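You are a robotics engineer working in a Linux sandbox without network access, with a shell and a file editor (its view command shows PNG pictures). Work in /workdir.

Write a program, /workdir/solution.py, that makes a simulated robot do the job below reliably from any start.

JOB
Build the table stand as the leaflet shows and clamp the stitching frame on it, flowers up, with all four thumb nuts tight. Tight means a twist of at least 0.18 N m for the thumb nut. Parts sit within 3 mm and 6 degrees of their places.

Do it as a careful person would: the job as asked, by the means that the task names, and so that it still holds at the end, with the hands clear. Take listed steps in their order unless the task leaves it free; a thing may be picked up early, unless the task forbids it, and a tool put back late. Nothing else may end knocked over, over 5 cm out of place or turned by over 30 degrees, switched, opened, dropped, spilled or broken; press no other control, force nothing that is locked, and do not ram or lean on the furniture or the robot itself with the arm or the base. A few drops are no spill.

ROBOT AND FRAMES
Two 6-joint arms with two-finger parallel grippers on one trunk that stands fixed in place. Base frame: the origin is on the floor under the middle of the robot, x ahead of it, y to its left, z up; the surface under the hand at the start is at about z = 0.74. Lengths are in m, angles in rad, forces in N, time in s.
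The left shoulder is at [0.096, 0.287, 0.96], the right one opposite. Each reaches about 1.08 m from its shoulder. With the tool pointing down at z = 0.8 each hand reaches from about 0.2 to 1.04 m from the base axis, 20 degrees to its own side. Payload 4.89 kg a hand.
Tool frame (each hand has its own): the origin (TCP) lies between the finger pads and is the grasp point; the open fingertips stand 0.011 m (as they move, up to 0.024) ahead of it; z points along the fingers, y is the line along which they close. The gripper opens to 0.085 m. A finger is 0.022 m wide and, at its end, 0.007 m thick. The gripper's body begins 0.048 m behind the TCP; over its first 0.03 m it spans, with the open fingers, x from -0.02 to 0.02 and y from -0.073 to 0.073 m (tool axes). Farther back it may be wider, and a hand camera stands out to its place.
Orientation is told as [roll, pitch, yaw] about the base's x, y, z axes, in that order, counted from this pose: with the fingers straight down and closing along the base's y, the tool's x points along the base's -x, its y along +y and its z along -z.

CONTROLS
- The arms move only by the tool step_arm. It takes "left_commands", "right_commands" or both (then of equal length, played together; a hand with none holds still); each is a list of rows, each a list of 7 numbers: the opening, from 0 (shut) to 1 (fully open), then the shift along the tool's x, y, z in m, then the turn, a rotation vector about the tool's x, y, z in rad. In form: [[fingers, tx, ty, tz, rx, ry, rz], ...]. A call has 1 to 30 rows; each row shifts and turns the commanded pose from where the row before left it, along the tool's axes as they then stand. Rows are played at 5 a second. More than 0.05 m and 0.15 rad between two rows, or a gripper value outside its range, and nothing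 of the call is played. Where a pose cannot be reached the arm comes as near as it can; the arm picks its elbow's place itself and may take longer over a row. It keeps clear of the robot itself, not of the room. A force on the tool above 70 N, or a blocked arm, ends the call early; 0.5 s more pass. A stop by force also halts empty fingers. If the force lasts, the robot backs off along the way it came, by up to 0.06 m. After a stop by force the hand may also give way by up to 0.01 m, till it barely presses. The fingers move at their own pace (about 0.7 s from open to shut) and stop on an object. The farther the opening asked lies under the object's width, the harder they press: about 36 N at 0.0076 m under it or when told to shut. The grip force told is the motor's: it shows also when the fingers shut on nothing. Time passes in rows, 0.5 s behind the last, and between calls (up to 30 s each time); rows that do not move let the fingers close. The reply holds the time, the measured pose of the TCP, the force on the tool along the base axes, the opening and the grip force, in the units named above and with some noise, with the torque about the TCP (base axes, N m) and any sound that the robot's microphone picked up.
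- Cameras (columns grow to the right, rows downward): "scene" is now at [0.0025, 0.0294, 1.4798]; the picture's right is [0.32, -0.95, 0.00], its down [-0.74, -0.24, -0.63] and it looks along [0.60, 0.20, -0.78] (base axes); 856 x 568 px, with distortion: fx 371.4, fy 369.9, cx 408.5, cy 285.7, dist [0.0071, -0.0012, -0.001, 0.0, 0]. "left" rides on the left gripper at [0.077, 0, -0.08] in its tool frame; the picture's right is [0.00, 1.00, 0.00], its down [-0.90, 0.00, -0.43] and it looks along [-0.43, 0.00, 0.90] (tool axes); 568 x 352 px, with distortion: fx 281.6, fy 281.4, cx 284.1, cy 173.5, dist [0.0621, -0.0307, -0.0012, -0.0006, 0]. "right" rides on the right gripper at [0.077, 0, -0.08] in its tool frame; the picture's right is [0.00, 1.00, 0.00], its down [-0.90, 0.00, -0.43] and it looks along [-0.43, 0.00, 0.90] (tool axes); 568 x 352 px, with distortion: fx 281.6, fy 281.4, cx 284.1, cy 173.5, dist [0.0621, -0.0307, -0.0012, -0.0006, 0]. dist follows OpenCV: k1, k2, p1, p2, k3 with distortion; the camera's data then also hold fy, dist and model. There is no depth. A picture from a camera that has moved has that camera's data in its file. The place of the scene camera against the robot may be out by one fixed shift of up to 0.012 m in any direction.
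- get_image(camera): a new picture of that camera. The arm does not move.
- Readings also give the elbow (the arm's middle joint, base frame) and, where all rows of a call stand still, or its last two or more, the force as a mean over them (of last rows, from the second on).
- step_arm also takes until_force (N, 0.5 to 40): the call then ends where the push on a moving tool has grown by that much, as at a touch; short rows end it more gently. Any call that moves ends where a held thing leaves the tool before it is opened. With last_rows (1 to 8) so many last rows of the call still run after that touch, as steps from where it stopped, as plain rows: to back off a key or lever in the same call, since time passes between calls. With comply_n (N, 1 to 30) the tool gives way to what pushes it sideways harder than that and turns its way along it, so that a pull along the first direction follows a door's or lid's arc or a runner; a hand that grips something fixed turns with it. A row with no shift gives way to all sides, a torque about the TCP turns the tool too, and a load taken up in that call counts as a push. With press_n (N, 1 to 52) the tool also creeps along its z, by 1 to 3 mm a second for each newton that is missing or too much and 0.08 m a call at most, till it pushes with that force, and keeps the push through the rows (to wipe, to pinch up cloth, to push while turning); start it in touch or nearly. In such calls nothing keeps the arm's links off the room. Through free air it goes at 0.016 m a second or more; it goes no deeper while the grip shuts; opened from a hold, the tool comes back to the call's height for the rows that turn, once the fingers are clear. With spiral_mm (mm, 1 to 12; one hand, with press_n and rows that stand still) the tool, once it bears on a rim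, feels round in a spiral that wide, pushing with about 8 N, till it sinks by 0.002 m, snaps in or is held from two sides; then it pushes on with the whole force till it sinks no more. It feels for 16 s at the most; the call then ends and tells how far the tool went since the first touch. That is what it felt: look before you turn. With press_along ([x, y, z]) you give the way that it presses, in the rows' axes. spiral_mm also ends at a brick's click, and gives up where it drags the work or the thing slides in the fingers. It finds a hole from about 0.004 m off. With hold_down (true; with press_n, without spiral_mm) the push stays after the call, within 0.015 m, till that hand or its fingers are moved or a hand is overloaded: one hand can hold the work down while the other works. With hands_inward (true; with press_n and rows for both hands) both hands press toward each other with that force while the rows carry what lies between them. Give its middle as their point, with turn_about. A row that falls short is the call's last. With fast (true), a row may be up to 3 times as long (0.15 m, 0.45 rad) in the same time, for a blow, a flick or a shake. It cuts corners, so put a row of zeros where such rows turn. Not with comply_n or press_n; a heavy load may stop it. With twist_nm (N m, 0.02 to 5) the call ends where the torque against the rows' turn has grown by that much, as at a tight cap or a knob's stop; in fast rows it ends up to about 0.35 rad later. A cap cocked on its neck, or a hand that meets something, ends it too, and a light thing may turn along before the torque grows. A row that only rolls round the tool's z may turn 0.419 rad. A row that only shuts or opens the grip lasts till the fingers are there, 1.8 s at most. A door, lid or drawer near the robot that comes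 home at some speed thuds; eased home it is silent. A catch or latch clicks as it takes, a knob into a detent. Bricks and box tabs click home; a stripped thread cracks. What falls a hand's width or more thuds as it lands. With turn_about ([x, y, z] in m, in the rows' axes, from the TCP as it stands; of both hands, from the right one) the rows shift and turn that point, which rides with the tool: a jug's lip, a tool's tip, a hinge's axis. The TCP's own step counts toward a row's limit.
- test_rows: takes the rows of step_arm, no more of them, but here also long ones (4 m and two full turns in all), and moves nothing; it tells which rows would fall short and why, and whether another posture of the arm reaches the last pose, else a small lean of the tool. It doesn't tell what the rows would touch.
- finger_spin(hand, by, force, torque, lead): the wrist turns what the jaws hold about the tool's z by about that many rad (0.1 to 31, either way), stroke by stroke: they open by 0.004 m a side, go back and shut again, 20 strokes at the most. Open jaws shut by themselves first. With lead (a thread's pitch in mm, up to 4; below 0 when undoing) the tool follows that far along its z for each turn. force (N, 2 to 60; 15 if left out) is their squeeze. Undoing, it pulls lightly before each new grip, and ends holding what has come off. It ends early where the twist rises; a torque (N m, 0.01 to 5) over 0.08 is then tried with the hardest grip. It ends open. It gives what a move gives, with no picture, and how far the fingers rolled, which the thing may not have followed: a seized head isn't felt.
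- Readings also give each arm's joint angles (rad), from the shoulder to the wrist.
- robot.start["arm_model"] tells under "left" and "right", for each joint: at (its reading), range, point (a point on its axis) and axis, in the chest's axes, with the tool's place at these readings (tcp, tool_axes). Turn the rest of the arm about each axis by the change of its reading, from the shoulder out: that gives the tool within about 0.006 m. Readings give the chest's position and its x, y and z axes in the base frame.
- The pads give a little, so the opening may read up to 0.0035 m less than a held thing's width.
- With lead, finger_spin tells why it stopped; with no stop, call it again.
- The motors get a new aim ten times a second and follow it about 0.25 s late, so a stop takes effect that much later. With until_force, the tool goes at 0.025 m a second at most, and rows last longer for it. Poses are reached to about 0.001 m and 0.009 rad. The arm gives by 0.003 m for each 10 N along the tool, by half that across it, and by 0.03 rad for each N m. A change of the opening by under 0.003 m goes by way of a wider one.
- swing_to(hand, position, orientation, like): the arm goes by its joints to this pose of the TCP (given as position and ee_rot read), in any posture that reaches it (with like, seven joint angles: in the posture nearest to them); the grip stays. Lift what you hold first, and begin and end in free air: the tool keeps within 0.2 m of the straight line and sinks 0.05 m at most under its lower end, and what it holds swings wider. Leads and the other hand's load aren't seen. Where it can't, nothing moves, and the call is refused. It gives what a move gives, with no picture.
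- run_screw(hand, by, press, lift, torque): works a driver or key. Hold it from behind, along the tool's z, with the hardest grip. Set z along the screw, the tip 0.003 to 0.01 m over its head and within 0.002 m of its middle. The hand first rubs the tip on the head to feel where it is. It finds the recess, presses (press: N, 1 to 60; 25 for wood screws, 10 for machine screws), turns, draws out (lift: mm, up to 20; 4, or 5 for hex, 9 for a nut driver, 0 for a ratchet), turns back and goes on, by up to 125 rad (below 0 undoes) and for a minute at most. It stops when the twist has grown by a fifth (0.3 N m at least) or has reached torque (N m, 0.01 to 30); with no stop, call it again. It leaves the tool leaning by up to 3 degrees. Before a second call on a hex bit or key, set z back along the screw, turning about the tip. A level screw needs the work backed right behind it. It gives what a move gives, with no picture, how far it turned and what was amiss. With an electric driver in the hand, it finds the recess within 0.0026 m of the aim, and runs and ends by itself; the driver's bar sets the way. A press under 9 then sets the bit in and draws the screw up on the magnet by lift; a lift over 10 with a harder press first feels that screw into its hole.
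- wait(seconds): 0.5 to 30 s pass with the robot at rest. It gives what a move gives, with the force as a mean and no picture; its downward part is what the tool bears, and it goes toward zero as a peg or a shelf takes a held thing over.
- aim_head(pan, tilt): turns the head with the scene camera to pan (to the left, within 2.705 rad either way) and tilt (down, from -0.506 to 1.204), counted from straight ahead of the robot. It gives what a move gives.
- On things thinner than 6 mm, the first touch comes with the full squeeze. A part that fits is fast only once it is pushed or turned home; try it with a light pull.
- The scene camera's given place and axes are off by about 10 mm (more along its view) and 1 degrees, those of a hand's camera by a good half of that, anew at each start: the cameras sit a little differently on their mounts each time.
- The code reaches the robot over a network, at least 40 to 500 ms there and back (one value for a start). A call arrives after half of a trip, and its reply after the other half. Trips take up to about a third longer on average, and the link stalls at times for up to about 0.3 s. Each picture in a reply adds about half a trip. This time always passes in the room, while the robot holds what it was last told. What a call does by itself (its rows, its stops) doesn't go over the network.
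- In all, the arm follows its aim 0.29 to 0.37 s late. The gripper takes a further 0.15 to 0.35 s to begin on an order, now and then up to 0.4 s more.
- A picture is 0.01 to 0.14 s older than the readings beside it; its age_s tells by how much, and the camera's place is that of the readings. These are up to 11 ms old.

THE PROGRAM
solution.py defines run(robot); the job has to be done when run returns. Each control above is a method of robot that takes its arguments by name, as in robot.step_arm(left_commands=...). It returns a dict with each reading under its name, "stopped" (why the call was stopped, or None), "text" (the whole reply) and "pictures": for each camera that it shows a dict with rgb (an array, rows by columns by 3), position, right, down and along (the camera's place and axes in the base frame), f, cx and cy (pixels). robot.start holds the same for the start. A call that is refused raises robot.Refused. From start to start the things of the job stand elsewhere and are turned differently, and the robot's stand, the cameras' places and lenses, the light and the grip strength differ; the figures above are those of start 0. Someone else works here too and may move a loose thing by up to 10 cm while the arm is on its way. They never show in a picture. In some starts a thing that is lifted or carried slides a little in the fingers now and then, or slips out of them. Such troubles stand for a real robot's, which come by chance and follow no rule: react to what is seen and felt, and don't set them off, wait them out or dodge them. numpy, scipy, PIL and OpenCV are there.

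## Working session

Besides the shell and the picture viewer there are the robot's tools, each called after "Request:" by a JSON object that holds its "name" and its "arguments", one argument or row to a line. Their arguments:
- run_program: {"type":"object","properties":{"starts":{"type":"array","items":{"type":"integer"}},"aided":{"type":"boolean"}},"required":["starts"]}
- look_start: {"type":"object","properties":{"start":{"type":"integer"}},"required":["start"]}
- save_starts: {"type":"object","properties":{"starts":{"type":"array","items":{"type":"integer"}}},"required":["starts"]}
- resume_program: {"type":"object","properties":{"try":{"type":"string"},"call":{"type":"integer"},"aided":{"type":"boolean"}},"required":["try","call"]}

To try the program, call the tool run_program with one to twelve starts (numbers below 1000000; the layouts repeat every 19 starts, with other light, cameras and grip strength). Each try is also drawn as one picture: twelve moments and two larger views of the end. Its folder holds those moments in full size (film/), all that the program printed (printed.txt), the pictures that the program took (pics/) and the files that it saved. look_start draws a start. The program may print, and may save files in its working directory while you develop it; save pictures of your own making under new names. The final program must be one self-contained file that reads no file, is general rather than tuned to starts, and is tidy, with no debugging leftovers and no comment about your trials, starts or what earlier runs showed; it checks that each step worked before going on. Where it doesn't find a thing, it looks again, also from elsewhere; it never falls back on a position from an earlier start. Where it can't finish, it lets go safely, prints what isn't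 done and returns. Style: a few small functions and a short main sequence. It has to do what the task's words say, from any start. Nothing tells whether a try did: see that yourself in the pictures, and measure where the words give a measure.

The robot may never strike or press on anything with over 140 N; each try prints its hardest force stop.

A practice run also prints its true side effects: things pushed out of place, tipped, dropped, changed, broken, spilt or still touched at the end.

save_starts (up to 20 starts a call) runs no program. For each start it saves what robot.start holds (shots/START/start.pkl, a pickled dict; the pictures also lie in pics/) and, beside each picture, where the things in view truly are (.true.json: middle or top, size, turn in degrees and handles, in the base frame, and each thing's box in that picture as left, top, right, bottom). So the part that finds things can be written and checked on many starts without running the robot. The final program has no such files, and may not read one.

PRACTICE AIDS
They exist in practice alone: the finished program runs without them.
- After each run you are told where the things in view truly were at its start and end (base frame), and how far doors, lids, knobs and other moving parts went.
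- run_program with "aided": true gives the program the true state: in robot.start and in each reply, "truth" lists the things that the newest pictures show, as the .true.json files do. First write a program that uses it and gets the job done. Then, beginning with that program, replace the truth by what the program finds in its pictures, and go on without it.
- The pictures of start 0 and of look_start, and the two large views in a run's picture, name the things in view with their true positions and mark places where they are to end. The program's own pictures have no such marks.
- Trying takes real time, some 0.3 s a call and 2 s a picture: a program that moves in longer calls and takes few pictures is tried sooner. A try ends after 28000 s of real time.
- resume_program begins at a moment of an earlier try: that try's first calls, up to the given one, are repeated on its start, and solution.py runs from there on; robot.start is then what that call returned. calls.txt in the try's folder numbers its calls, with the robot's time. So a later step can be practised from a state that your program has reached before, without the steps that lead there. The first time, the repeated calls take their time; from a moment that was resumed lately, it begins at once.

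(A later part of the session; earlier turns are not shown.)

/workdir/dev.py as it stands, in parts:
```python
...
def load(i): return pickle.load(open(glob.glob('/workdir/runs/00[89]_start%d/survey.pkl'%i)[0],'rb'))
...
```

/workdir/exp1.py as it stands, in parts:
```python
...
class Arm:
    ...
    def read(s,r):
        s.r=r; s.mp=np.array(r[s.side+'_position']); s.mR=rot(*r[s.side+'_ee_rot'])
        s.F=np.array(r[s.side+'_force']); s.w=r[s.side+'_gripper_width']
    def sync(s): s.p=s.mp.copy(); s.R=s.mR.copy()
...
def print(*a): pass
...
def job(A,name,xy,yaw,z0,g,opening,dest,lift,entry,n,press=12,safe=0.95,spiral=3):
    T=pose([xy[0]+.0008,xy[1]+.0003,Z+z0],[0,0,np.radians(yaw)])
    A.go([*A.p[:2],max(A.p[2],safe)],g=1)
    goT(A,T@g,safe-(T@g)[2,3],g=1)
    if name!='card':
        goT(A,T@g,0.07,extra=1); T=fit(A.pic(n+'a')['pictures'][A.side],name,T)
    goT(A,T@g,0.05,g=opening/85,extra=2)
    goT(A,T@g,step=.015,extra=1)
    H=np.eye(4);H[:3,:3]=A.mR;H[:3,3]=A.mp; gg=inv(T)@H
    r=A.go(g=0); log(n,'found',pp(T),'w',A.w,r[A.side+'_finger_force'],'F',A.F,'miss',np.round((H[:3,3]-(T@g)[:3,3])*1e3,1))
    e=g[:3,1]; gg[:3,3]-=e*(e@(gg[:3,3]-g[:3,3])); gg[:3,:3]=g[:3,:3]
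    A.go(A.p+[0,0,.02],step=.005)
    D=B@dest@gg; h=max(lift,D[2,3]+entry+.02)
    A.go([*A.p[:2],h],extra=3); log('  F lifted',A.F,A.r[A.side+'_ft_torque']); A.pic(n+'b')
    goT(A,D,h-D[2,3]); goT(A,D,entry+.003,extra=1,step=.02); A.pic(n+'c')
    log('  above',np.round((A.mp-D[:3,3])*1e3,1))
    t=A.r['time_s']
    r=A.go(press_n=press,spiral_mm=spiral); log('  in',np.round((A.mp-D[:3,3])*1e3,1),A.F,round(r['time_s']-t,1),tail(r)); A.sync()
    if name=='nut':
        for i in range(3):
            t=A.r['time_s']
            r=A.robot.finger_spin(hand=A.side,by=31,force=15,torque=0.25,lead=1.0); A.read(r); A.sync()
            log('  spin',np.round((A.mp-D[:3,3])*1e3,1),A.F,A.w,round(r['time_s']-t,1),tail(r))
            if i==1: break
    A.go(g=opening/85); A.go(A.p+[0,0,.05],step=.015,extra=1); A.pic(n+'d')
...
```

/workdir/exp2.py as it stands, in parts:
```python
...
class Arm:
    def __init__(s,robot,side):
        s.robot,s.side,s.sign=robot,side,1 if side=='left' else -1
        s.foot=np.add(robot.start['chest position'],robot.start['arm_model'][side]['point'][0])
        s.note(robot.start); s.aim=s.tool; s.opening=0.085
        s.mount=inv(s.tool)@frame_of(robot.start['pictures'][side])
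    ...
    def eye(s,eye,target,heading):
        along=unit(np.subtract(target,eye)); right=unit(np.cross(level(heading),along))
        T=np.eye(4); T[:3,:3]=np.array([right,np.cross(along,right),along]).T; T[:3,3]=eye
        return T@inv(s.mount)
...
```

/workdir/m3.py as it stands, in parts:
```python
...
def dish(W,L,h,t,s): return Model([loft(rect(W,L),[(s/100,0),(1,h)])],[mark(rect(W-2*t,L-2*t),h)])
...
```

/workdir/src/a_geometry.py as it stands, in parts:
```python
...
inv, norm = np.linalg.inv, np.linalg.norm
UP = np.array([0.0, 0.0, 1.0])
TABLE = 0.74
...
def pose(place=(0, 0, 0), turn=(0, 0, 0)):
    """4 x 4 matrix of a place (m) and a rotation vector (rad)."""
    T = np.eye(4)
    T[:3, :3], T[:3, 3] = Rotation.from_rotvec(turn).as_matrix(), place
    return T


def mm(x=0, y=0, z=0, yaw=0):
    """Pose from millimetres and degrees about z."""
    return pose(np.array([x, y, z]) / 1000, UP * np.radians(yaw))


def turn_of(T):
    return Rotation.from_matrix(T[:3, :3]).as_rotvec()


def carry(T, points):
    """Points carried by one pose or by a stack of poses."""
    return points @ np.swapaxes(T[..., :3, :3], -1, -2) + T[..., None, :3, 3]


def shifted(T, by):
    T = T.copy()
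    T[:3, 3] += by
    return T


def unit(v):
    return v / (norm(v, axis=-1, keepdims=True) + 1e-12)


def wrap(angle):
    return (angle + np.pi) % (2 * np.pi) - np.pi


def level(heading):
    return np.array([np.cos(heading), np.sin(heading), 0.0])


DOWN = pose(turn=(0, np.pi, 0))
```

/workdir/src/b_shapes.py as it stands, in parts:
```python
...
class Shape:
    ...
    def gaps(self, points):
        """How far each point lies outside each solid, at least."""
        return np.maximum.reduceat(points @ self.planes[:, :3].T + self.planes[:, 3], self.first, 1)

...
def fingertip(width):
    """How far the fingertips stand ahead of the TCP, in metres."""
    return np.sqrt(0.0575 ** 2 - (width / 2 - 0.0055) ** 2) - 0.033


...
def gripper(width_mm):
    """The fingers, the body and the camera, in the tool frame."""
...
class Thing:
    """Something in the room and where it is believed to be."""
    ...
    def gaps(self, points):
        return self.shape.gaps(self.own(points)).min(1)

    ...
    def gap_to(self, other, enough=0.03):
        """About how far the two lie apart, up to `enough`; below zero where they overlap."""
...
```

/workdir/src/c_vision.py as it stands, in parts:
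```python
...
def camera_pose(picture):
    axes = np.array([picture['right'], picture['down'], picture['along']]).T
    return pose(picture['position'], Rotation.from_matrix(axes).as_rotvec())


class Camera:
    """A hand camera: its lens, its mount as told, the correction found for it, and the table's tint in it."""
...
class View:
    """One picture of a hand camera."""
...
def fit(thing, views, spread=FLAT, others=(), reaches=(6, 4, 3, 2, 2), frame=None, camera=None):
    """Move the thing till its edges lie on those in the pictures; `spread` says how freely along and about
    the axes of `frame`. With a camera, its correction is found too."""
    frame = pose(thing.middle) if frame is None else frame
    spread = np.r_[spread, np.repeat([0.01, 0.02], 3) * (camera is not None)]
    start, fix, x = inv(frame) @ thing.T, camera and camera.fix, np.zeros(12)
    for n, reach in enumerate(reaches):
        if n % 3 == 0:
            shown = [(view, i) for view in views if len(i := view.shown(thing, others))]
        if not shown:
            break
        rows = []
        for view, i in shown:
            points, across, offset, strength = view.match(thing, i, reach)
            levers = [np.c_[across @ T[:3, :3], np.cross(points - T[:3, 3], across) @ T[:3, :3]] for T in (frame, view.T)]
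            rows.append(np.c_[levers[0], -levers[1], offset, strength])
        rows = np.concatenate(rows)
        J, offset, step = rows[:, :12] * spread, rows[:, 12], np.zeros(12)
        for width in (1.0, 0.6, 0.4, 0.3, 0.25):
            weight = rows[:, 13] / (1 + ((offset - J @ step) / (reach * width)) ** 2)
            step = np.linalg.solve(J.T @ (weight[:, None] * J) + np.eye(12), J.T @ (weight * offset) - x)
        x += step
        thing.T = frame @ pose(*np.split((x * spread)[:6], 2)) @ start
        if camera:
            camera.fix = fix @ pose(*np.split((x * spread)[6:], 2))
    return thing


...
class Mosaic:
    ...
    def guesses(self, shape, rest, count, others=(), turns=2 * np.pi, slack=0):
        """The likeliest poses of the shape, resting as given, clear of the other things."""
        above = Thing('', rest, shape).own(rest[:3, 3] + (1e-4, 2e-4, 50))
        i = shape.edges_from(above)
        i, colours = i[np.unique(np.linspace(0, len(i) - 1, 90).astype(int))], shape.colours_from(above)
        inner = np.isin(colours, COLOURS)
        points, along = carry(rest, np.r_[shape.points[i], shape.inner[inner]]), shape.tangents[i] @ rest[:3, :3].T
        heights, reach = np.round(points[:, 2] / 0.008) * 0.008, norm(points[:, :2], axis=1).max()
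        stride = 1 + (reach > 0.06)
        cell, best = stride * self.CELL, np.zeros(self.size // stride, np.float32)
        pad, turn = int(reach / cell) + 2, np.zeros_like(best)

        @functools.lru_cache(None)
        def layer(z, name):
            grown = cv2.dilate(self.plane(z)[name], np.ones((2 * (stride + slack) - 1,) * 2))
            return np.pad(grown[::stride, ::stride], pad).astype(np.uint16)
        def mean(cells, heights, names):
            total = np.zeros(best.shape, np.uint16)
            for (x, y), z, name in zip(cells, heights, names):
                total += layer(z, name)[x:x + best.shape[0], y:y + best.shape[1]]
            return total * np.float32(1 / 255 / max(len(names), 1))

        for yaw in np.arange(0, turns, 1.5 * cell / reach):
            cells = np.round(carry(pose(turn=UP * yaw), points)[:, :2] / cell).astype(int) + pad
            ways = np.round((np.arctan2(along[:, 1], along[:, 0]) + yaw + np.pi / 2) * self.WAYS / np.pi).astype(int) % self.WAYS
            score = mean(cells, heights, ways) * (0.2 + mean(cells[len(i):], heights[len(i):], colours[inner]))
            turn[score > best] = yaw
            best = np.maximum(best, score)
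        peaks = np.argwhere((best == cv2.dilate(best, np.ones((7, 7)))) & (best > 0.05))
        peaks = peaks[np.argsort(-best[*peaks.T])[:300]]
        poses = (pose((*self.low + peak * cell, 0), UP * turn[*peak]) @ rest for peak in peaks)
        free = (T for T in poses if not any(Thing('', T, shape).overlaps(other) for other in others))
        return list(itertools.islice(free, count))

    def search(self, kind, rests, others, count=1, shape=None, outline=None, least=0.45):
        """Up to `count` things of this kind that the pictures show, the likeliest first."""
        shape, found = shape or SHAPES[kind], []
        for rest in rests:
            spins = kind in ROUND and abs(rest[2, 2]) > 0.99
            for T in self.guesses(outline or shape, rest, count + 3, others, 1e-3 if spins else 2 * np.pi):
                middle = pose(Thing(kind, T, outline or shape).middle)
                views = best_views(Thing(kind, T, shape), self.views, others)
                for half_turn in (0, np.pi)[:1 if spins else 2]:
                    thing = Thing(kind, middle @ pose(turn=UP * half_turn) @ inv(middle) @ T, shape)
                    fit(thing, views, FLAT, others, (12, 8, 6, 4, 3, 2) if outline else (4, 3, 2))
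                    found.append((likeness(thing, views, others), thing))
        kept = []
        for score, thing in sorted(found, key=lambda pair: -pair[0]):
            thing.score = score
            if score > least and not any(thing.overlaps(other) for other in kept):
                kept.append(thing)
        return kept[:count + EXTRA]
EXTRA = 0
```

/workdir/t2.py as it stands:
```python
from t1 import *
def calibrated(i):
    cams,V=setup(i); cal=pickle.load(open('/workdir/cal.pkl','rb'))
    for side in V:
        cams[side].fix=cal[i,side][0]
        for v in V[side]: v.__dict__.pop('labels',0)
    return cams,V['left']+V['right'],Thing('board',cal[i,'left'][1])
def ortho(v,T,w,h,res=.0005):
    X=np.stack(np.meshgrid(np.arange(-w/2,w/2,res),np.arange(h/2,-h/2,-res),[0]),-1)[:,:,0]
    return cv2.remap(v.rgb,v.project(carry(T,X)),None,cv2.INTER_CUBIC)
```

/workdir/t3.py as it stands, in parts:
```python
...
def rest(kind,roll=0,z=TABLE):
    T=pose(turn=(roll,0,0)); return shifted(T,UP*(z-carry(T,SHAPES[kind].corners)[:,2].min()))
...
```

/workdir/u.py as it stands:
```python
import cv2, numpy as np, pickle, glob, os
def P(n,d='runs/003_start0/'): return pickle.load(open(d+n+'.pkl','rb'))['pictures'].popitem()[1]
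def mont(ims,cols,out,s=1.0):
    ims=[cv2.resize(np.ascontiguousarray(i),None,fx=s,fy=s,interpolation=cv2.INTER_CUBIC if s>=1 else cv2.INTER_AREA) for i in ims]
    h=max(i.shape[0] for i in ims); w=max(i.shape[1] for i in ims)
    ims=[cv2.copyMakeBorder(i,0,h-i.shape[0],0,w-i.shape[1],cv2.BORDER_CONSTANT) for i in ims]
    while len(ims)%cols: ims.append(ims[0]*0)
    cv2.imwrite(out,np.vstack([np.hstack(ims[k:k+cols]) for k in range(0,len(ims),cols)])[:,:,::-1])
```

View /workdir/v/s.png

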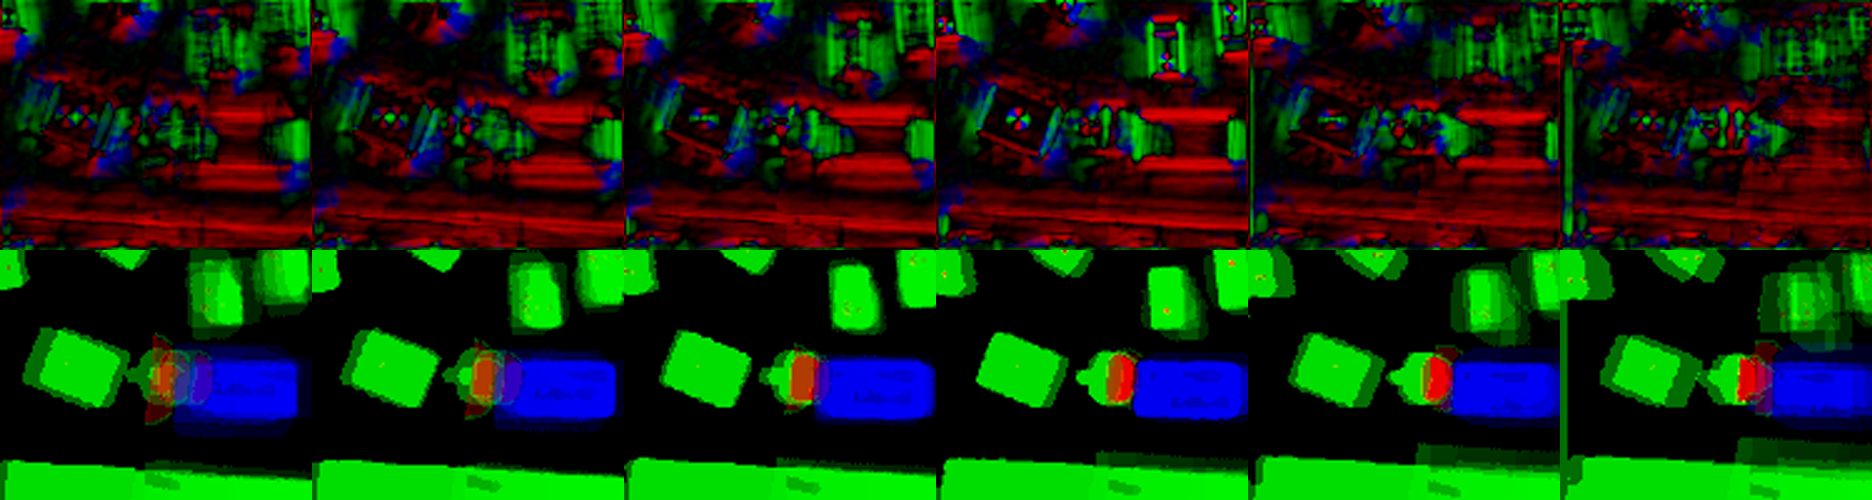

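```bash
cd /workdir; export OMP_NUM_THREADS=1 OPENBLAS_NUM_THREADS=1
python - <<'E'
p='src/c_vision.py'; s=open(p).read()
s=s.replace("""            score = mean(cells, heights, ways) * (0.2 + mean(cells[len(i):], heights[len(i):], colours[inner]))
""","""            score = mean(cells, heights, ways)
            for colour in set(colours[inner]):
                k = len(i) + np.flatnonzero(colours[inner] == colour)
                score *= 0.1 + mean(cells[k], heights[k], [colour] * len(k))
""").replace("/ 0.008) * 0.008","/ 0.006) * 0.006").replace("(best > 0.05)","(best > 0.03)")
s=s.replace("""            thing.score = score
""","""            thing.score = score  # dev
""").replace("""        return kept[:count + EXTRA]
EXTRA = 0
""","""        if EXTRA: return kept[:count + EXTRA]  # dev
        return kept[:count]
EXTRA = 0  # dev
""")
open(p,'w').write(s)
E
cat > src/d_arm.py <<'E'


# ---------------------------------------------------------------- arms

class Setback(Exception):
    """A step did not work."""


class Arm:
    """One arm: its readings, the pose last asked of it, and what it holds."""

    def __init__(self, robot, side):
        self.robot, self.side, self.sign = robot, side, 1 if side == 'left' else -1
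        self.foot = np.add(robot.start['chest position'], robot.start['arm_model'][side]['point'][0])
        self.note(robot.start)
        self.aim, self.opening, self.load = self.tool, 0.085, None
        self.camera = Camera(robot.start['pictures'][side], self.tool)
        self.park = pose((0.36, self.sign * 0.66, 1.08)) @ DOWN

    def note(self, reply):
        place, turn, self.force, self.torque, self.width = (
            np.array(reply[f'{self.side}_{key}']) for key in ('position', 'ee_rot', 'force', 'ft_torque', 'gripper_width'))
        self.tool, self.stopped = pose(place, Rotation.from_euler('xyz', turn).as_rotvec()) @ DOWN, reply['stopped']
        self.time = reply['time_s']  # dev
        return reply

    def posture(self, T):
        """For a tool pose: the reach to spare, the wrist's roll, the arm's heading and points along its links."""
        z = T[:3, 2]
        wrist = T[:3, 3] - 0.242 * z - self.foot
        heading = np.arctan2(wrist[1], wrist[0]) + self.sign * np.arcsin(0.134 / max(norm(wrist[:2]), 0.14))
        left = level(heading + np.pi / 2)
        out = unit(np.cross(z, left))
        knee = wrist - 0.1 * out
        end = knee + self.sign * 0.134 * left
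        far = norm(end)
        bend = np.arccos(np.clip((0.425 ** 2 + far ** 2 - 0.392 ** 2) / (2 * 0.425 * far), -1, 1))
        elbow = 0.425 * (np.cos(bend) * unit(end) + np.sin(bend) * np.cross(unit(end), left))
        links = np.concatenate([np.linspace(wrist + 0.07 * z, wrist - 0.02 * z, 3), np.linspace(wrist, knee - 0.02 * out, 4),
                                np.linspace(knee, end + 0.1 * (end - knee), 5), np.linspace(end, elbow, 10)])
        spare = min(0.817 - far, far - 0.2, abs(z @ left) * -0.3 + 0.3)
        return spare, np.arctan2(-T[:3, 0] @ np.cross(out, z), -T[:3, 0] @ out), heading, links + self.foot

    def spare(self, T):
        spare, roll = self.posture(T)[:2]
        return min(spare, 0.5 * (3.0 - abs(roll)))

    def between(self, start, end, step=0.048, turn=0.13):
        """Poses from start to end on a straight line, with the wrist never rolling through its limit."""
        ends = []
        for T in (start, end):
            axis = np.cross(-UP, T[:3, 2])
            lean = unit(axis) * np.arctan2(norm(axis), -T[2, 2])
            about = sum(self.posture(T)[1:3])
            ends.append(np.r_[T[:3, 3], lean[:2], about + wrap(turn_of(pose(turn=-lean) @ T @ DOWN)[2] - about)])
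        way = ends[1] - ends[0]
        count = int(max(norm(way[:3]) / step, (norm(way[3:5]) + abs(way[5])) / turn)) + 1
        return [pose(c[:3], (*c[3:5], 0)) @ pose(turn=UP * c[5]) @ DOWN for c in np.linspace(*ends, count + 1)[1:]]

    def play(self, poses, **options):
        """Send the tool through these poses; False if the move was stopped."""
        for k in range(0, len(poses), 30):
            rows = []
            for T in poses[k:k + 30]:
                step, self.aim = inv(self.aim) @ T, T
                rows.append(np.round([self.opening / 0.085, *step[:3, 3], *turn_of(step)], 7).tolist())
            self.note(self.robot.step_arm(**{f'{self.side}_commands': rows}, **options))
            if self.stopped:
                log('   stopped', self.stopped, self.force, pp(self.tool))
                self.take_up()
                return False
        return True

    def take_up(self):
        """After a stop or a move that the robot steered, the aim is where the tool is, less what the arm gives."""
        self.aim = shifted(self.tool, -0.00015 * (self.force + self.tool[:3, 2] * (self.tool[:3, 2] @ self.force)))

    def move(self, *targets, step=0.048, **options):
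        """Move through free air and come to rest."""
        poses = [self.aim]
        for target in targets:
            poses += self.between(poses[-1], target, step)
        if not self.play(poses[1:] + poses[-1:] * 2, **options):
            raise Setback(f'the {self.side} arm was stopped: {self.stopped}')
        miss = inv(self.aim) @ self.tool
        share = 1 if norm(miss[:3, 3]) > 0.0025 or norm(turn_of(miss)) > 0.02 else 0.2
        log('      miss', (self.tool - self.aim)[:3, 3] * 1000, np.degrees(turn_of(miss)), level=2)
        self.aim = self.aim @ pose(miss[:3, 3] * share, turn_of(miss) * share)

    def grip(self, opening):
        self.opening = opening
        self.play([self.aim])

    def look(self):
        view = View(self.robot.get_image(camera=self.side)['pictures'][self.side], self.camera, float(self.width))
        log('      mount', pp(inv(self.tool) @ view.tool, 2), level=2)
        return view

    def looking(self, eye, target, heading=0.0):
        """The tool pose from which the camera looks at the target."""
        along = unit(np.subtract(target, eye))
        right = unit(np.cross(level(heading), along))
        T = pose(eye)
        T[:3, :3] = np.c_[right, np.cross(along, right), along]
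        return T @ inv(self.camera.mount)

    def room(self, T, opening, things, enough=0.02):
        """How far hand and arm keep from the table and the things at this tool pose."""
        hand, links = Thing('hand', T, gripper(round(opening * 1000))), self.posture(T)[3]
        gap = min(enough, carry(T, hand.shape.corners)[:, 2].min() - TABLE + 0.001, links[:, 2].min() - TABLE - 0.055)
        for thing in things:
            gap = min(gap, hand.gap_to(thing, gap))
            if norm(links - thing.middle, axis=1).min() < thing.shape.radius + 0.05 + gap:
                gap = min(gap, thing.gaps(links).min() - 0.05)
        return gap

    def carried(self, T):
        """What the hand holds, as it would stand at this tool pose."""
        return Thing(self.load.kind, T @ self.load.T)

    def is_free(self, T, things):
        """Whether arm, hand and load pass here well above the table and clear of the things."""
        bodies = [Thing('hand', T, gripper(round(self.width * 1000)))] + ([self.carried(T)] if self.load else [])
        return (min(carry(body.T, body.shape.corners)[:, 2].min() for body in bodies) > TABLE + 0.055
                and self.room(T, self.width, things) > 0.012
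                and all(body.gap_to(thing) > 0.012 for body in bodies[1:] for thing in things))

    def travel(self, target, things):
        """Go up, across and down to the target, no higher than the things on the way ask for."""
        lowest = min(self.aim[2, 3], target[2, 3])
        for height in np.arange(lowest, 1.2, 0.02):
            up, over = (shifted(T, UP * max(0, height - T[2, 3])) for T in (self.aim, target))
            way = [up] + self.between(up, over, 0.02, 0.15)
            if all(self.is_free(T, things) for T in way):
                short = max(0, 0.003 - min(map(self.spare_reach, way)))
                log('   travel', self.side, round(height, 3), 'short', round(short, 3), level=2)
                return self.move(*[T for T in (up, over) if height > lowest], target)
        raise Setback(f'no free way for the {self.side} arm')

    def spare_reach(self, T):
        return self.posture(T)[0]
E
cat > src/e_plan.py <<'E'


# ---------------------------------------------------------------- choosing grips

# A grip: its point (mm), the axis it closes along, the width there, how far the fingertips reach past the point,
# and how far the hand is set towards the camera's side so that the part's end shows.
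Grip = collections.namedtuple('Grip', 'point axis width bite offset', defaults=[0])
# A part: how deep it goes in (mm), how many turns of it are alike, what it goes on, its grips,
# and the ways it can lie (roll and pitch in degrees), upright first.
Part = collections.namedtuple('Part', 'depth turns base grips rests')
PARTS = {
    'dish': Part(6, 2, 'board', [Grip((0, 0, 18), 1, 41.9, 7)], [(0, 0), (90, 0), (180, 0)]),
    'pincushion': Part(15, 24, 'board', [Grip((0, 0, 24), 0, 40, 5.5)], [(0, 0), (90, 0), (180, 0)]),
    'leg': Part(15, 4, 'board', [Grip((0, 0, 93), k, 24, 10) for k in (0, 1)], [(0, 0), (90, 0)]),
    'side bar': Part(43, 1, 'leg', [Grip((0, 0, 8), 0, 39, 5, 15)], [(0, 0), (180, 0)]),
    'frame': Part(8, 1, 'side bar', [Grip((0, 67 * y, 9), 1, 16, 4, 40) for y in BOTH], [(0, 0)]),
    'toe clamp': Part(27, 1, 'leg', [Grip((0, 9, 11), 0, 24, 6)], [(0, 0), (0, 90), (0, -90), (180, 0)]),
    'thumb nut': Part(7, 24, 'leg', [Grip((0, 0, 11), 0, 25.5, 6)], [(0, 0), (90, 0), (180, 0)]),
    'chart post': Part(15, 2, 'board', [Grip((0, 0, 149), 1, 14, 7)], [(0, 0), (90, 0)]),
    'card': Part(12, 1, 'chart post', [Grip((0, 0, 54), 1, 1.5, 10)], [(0, 0), (90, 0), (-90, 0)]),
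}
TILTS = np.radians([0, 12, -12, 25, -25, 35, -35, 45, -45, 55, -55, 64, -64])
Move = collections.namedtuple('Move', 'cost arm hold width opening goal')


def resting(kind, rest, z):
    """The pose of a part that lies so on a surface at this height, its middle over the origin."""
    T = pose(turn=Rotation.from_euler('xy', rest, degrees=True).as_rotvec())
    corners = carry(T, SHAPES[kind].corners)
    return shifted(T, (*-(T[:3, :3] @ SHAPES[kind].middle)[:2], z - corners[:, 2].min()))


def holds(part, tilt):
    """Tool poses, in the part's frame, that grip it with the fingers closing level; each with the width gripped."""
    down = -part.T[2, :3]
    for grip in PARTS[part.kind].grips:
        axes = [np.eye(3)[grip.axis]]
        if part.kind in ROUND:
            first = np.arctan2(down[0], -down[1])
            axes = [level(first + a) for a in np.arange(12 if abs(down[2]) > 0.95 else 1) * np.pi / 12]
        for y in (sign * axis for axis in axes for sign in BOTH if abs(axis @ down) < 0.2):
            z = unit(down - y * (down @ y))
            nearest = np.eye(3)[np.argmax(abs(z))] * np.sign(z[np.argmax(abs(z))])
            z = nearest if nearest @ z > 0.97 else z
            T = pose((grip.point + np.cross(y, z) * grip.offset) / 1000)
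            T[:3, :3] = np.c_[np.cross(y, z), y, z]
            for bite in {grip.bite, grip.bite - 7 * abs(np.sin(tilt))}:
                yield T @ pose(turn=(0, tilt, 0)) @ pose(UP * (bite / 1000 - fingertip(grip.width / 1000))), grip.width / 1000


def backed(T, by):
    return T @ pose(-UP * by)


def strain(arm, T, part, width, opening, things):
    """What speaks against gripping or letting go of the part with the tool here; inf if it can't be done."""
    hang = T[2, 3] - carry(part.T, part.shape.corners)[:, 2].min()
    spare = min(arm.spare(T), arm.spare(backed(T, 0.1)), arm.spare(shifted(T, UP * (0.925 + hang - T[2, 3]))))
    if spare < 0.012 or Thing('hand', T, gripper(round(opening * 1000))).gap_to(part) < 0.0005:
        return np.inf
    gap = 0.01
    sweep = [(T, width), (T, opening)] + [(backed(T, by), opening) for by in (0.03, 0.06, 0.1)]
    for T, opening in sweep + [(shifted(T, UP * by), width) for by in (0.03, 0.06, 0.1, 0.14)]:
        gap = arm.room(T, opening, things, gap)
        if gap < 0.0015:
            return np.inf
    return 0.6 * (1 - gap / 0.01) ** 2 + 10 * max(0, 0.05 - spare) + 0.8 * np.arccos(min(-T[2, 2], 1))


def plan_move(arms, part, goals, things, steepest=1.15):
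    """The easiest way to take the part from where it is to one of these poses, or None."""
    things, best, known = [thing for thing in things if thing is not part], None, {}
    for tilt, arm in itertools.product(TILTS, arms):
        base = 0.1 * (arm.sign < 0)
        if best and best.cost <= base + 0.8 * abs(tilt):
            continue
        for hold, width in sorted(holds(part, tilt), key=lambda h: abs(arm.posture(part.T @ h[0])[1])):
            near = [goal for goal in goals if -(goal @ hold)[2, 2] > np.cos(steepest) and arm.spare(goal @ hold) > 0.012]
            if not near:
                continue
            cost, opening = min((strain(arm, part.T @ hold, part, width, width + slack, things) + extra, width + slack)
                                for slack, extra in ((0.018, base), (0.009, base + 0.15)))
            for goal in sorted(near, key=lambda goal: abs(arm.posture(goal @ hold)[1])):
                if cost + 0.8 * np.arccos(min(-(goal @ hold)[2, 2], 1)) >= (best.cost - 0.02 if best else np.inf):
                    break
                key = arm.side, *np.round(goal @ hold, 3).ravel()
                if key not in known:
                    known[key] = strain(arm, goal @ hold, Thing(part.kind, goal), width, width + 0.008, things)
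                if cost + known[key] < (best.cost - 0.02 if best else np.inf):
                    best = Move(cost + known[key], arm, hold, width, opening, goal)
    return best


def alike(kind, goal):
    """The poses in which the part looks the same as at the goal."""
    return [goal @ mm(yaw=360 * k / PARTS[kind].turns) for k in range(PARTS[kind].turns)]


# Where the parts go, in the leaflet's order, from the middle of the board's underside; y points away from the dish.
STEPS = [
    ('dish', [mm(-40, -112, 16)]),
    ('pincushion', [mm(55, -112, 7)]),
    ('leg', [mm(x, y, 7) for x, y in POSTS]),
    ('side bar', [mm(119.5 * x, 0, 112, 90 - 90 * x) for x in BOTH]),
    ('frame', [mm(0, 0, 124)]),
    ('toe clamp', [mm(x, np.sign(y) * 86, 128, 90 - 90 * np.sign(y)) for x, y in POSTS]),
    ('thumb nut', [mm(x, y, 148) for x, y in POSTS]),
    ('chart post', [mm(0, 122, 7)]),
    ('card', [mm(0, 122, 152)]),
]
E
sed -i '1s/.*/import collections\nimport functools/' src/a_geometry.py
cat > src/a2_log.py <<'E'
np.set_printoptions(precision=2, suppress=True, linewidth=200)  # dev
LOG = []  # dev
def log(*a, level=1):  # dev
    if LOG: print(*a, file=LOG[0], flush=True)  # dev
def pp(T, n=1): return np.r_[T[:3, 3] * 1000, np.degrees(Rotation.from_matrix(T[:3, :3]).as_euler('xyz'))].round(n).tolist()  # dev
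E
mv src/a2_log.py src/a_log.py
sed -i '/^def pp/d' dev.py
(python t3.py 18 2 1 3 > v/a.txt &
cat > t5.py <<'E'
from dev import *
class R: pass
for i in map(int,sys.argv[1:]):
    o,s=load(i); r=R(); r.start=s; arms=[Arm(r,'left'),Arm(r,'right')]
    th=[Thing(k,T) for k,T in pickle.load(open('v/things%d.pkl'%i,'rb'))]; b=th[0]; t0=time.time(); line=[]
    for kind,gs in STEPS:
        far=lambda p:-norm(p[:2]-arms[0].foot[:2])
        parts=sorted([t for t in th if t.kind==kind],key=lambda t:far(t.middle)); gs=sorted([b.T@g for g in gs],key=lambda g:far(g[:3,3]))
        for p,g in zip(parts,gs):
            m=plan_move(arms,p,alike(kind,g),th,0.02 if kind=='thumb nut' else 1.15)
            line.append(kind.split()[-1][:3]+(' NONE' if not m else '%s%.1f%s'%(m.arm.side[0].upper(),m.cost,'' if (p.T@m.hold)[2,2]<-.99 else '/%d'%np.degrees(np.arccos(-(p.T@m.hold)[2,2])))))
            p.T=g
    print(i,' '.join(line),'t',round(time.time()-t0),flush=True)
E
python t5.py 0 8 13 12 10; wait; cat v/a.txt)
```

```text
0 disL0.1 pinL0.3 legL0.4/12 legL0.0 legL0.0 legL0.0 barL0.3 barL0.3 fraL0.1 claL0.5 claL0.3 claL0.3 claL0.3 nutL0.3 nutL0.3 nutL0.3 nutL0.3 posL0.5/11 carL0.7/11 t 51
8 disL0.2 pinR0.5 legR0.1 legR0.6/12 legR0.1 legL0.0 barL0.2 barL0.2 fraL0.1 claR0.4 claR0.8/12 claL0.4 claR0.4 nutL0.3 nutL0.3 nutL0.3 nutL0.3 posR0.3 carR0.2 t 64
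13 disL0.8/12 pinR1.6/24 legR0.7/12 legL0.7/12 legR0.2 legL0.0 barL0.4 barL0.3 fraL0.2 claL0.3 cla NONE claL0.9/12 claL0.4 nutL0.3 nutL0.6 nutL0.3 nutL0.3 posL1.1/34 carL1.3/34 t 86
12 disL0.4 pinL0.5 legL0.8/25 legL0.4/12 legL0.1 legL0.0 barL0.3 barL0.3 fraL0.1 claL0.4 cla NONE claL0.3 claL1.2/25 nutL0.3 nutL0.3 nutL0.3 nutL0.3 posL1.0/24 carR0.3 t 70
10 disL0.1 pinR0.7 legR0.6/12 legL0.3 legL0.0 legL0.0 barL0.4 barL0.3 fraL0.2 claL0.3 claL0.3 claL0.3 claL0.4 nutL0.5 nutL0.3 nutL0.3 nutL0.3 posL0.9/24 carL1.1/24 t 81
18 lf 59|29 ; leg 72|26 ; pos 64|20 ; fram 77| ; bar 84 79|39 ; dish 72|28 ; pinc 67|34 ; hold 76|47 ; clam 80 76 75 74|34 ; nut 70 68 60 18|18 t 25
2 lf 48|39 ; leg 74|26 ; pos 64|18 ; fram 79| ; bar 81 79|41 ; dish 63|27 ; pinc 67|24 ; hold 78|48 ; clam 75 70 68 67|34 ; nut 64 62 60 39| t 28
1 lf 38|19 ; leg 70|24 ; pos 59|19 ; fram 74| ; bar 88 87|41 ; dish 54|34 ; pinc 52|29 ; hold 78|41 ; clam 69 68 67 65|37 ; nut 74 64 61 59|20 t 24
3 lf 40|17 ; leg 76|29 ; pos 68|19 ; fram 82| ; bar 87 84|46 ; dish 76|21 ; pinc 74|27 ; hold 44|42 ; clam 78 77 76 75|42 ; nut 72 71 70 67|23 t 25
```

```bash
cd /workdir && ls && wc -l src/*.py && cat src/a_geometry.py src/a_log.py
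```

```text
C0.pkl
__pycache__
base.py
c1.py
c2.py
cal.pkl
dev.py
exp1.py
exp2.py
fit0.py
m1.py
m2.py
m3.py
mods0.py
pics
runs
shots
solution.py
src
start0
t0.py
t1.py
t2.py
t3.py
t4.py
t5.py
u.py
v
vis0.py
   55 src/a_geometry.py
    5 src/a_log.py
  190 src/b_shapes.py
  271 src/c_vision.py
  141 src/d_arm.py
  110 src/e_plan.py
  772 total
import collections
import functools
import itertools

import cv2
import numpy as np
from scipy.spatial.transform import Rotation

inv, norm = np.linalg.inv, np.linalg.norm
UP = np.array([0.0, 0.0, 1.0])
TABLE = 0.74


# ---------------------------------------------------------------- poses

def pose(place=(0, 0, 0), turn=(0, 0, 0)):
    """4 x 4 matrix of a place (m) and a rotation vector (rad)."""
    T = np.eye(4)
    T[:3, :3], T[:3, 3] = Rotation.from_rotvec(turn).as_matrix(), place
    return T


def mm(x=0, y=0, z=0, yaw=0):
    """Pose from millimetres and degrees about z."""
    return pose(np.array([x, y, z]) / 1000, UP * np.radians(yaw))


def turn_of(T):
    return Rotation.from_matrix(T[:3, :3]).as_rotvec()


def carry(T, points):
    """Points carried by one pose or by a stack of poses."""
    return points @ np.swapaxes(T[..., :3, :3], -1, -2) + T[..., None, :3, 3]


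def shifted(T, by):
    T = T.copy()
    T[:3, 3] += by
    return T


def unit(v):
    return v / (norm(v, axis=-1, keepdims=True) + 1e-12)


def wrap(angle):
    return (angle + np.pi) % (2 * np.pi) - np.pi


def level(heading):
    return np.array([np.cos(heading), np.sin(heading), 0.0])


DOWN = pose(turn=(0, np.pi, 0))
np.set_printoptions(precision=2, suppress=True, linewidth=200)  # dev
LOG = []  # dev
def log(*a, level=1):  # dev
    if LOG: print(*a, file=LOG[0], flush=True)  # dev
def pp(T, n=1): return np.r_[T[:3, 3] * 1000, np.degrees(Rotation.from_matrix(T[:3, :3]).as_euler('xyz'))].round(n).tolist()  # dev
```

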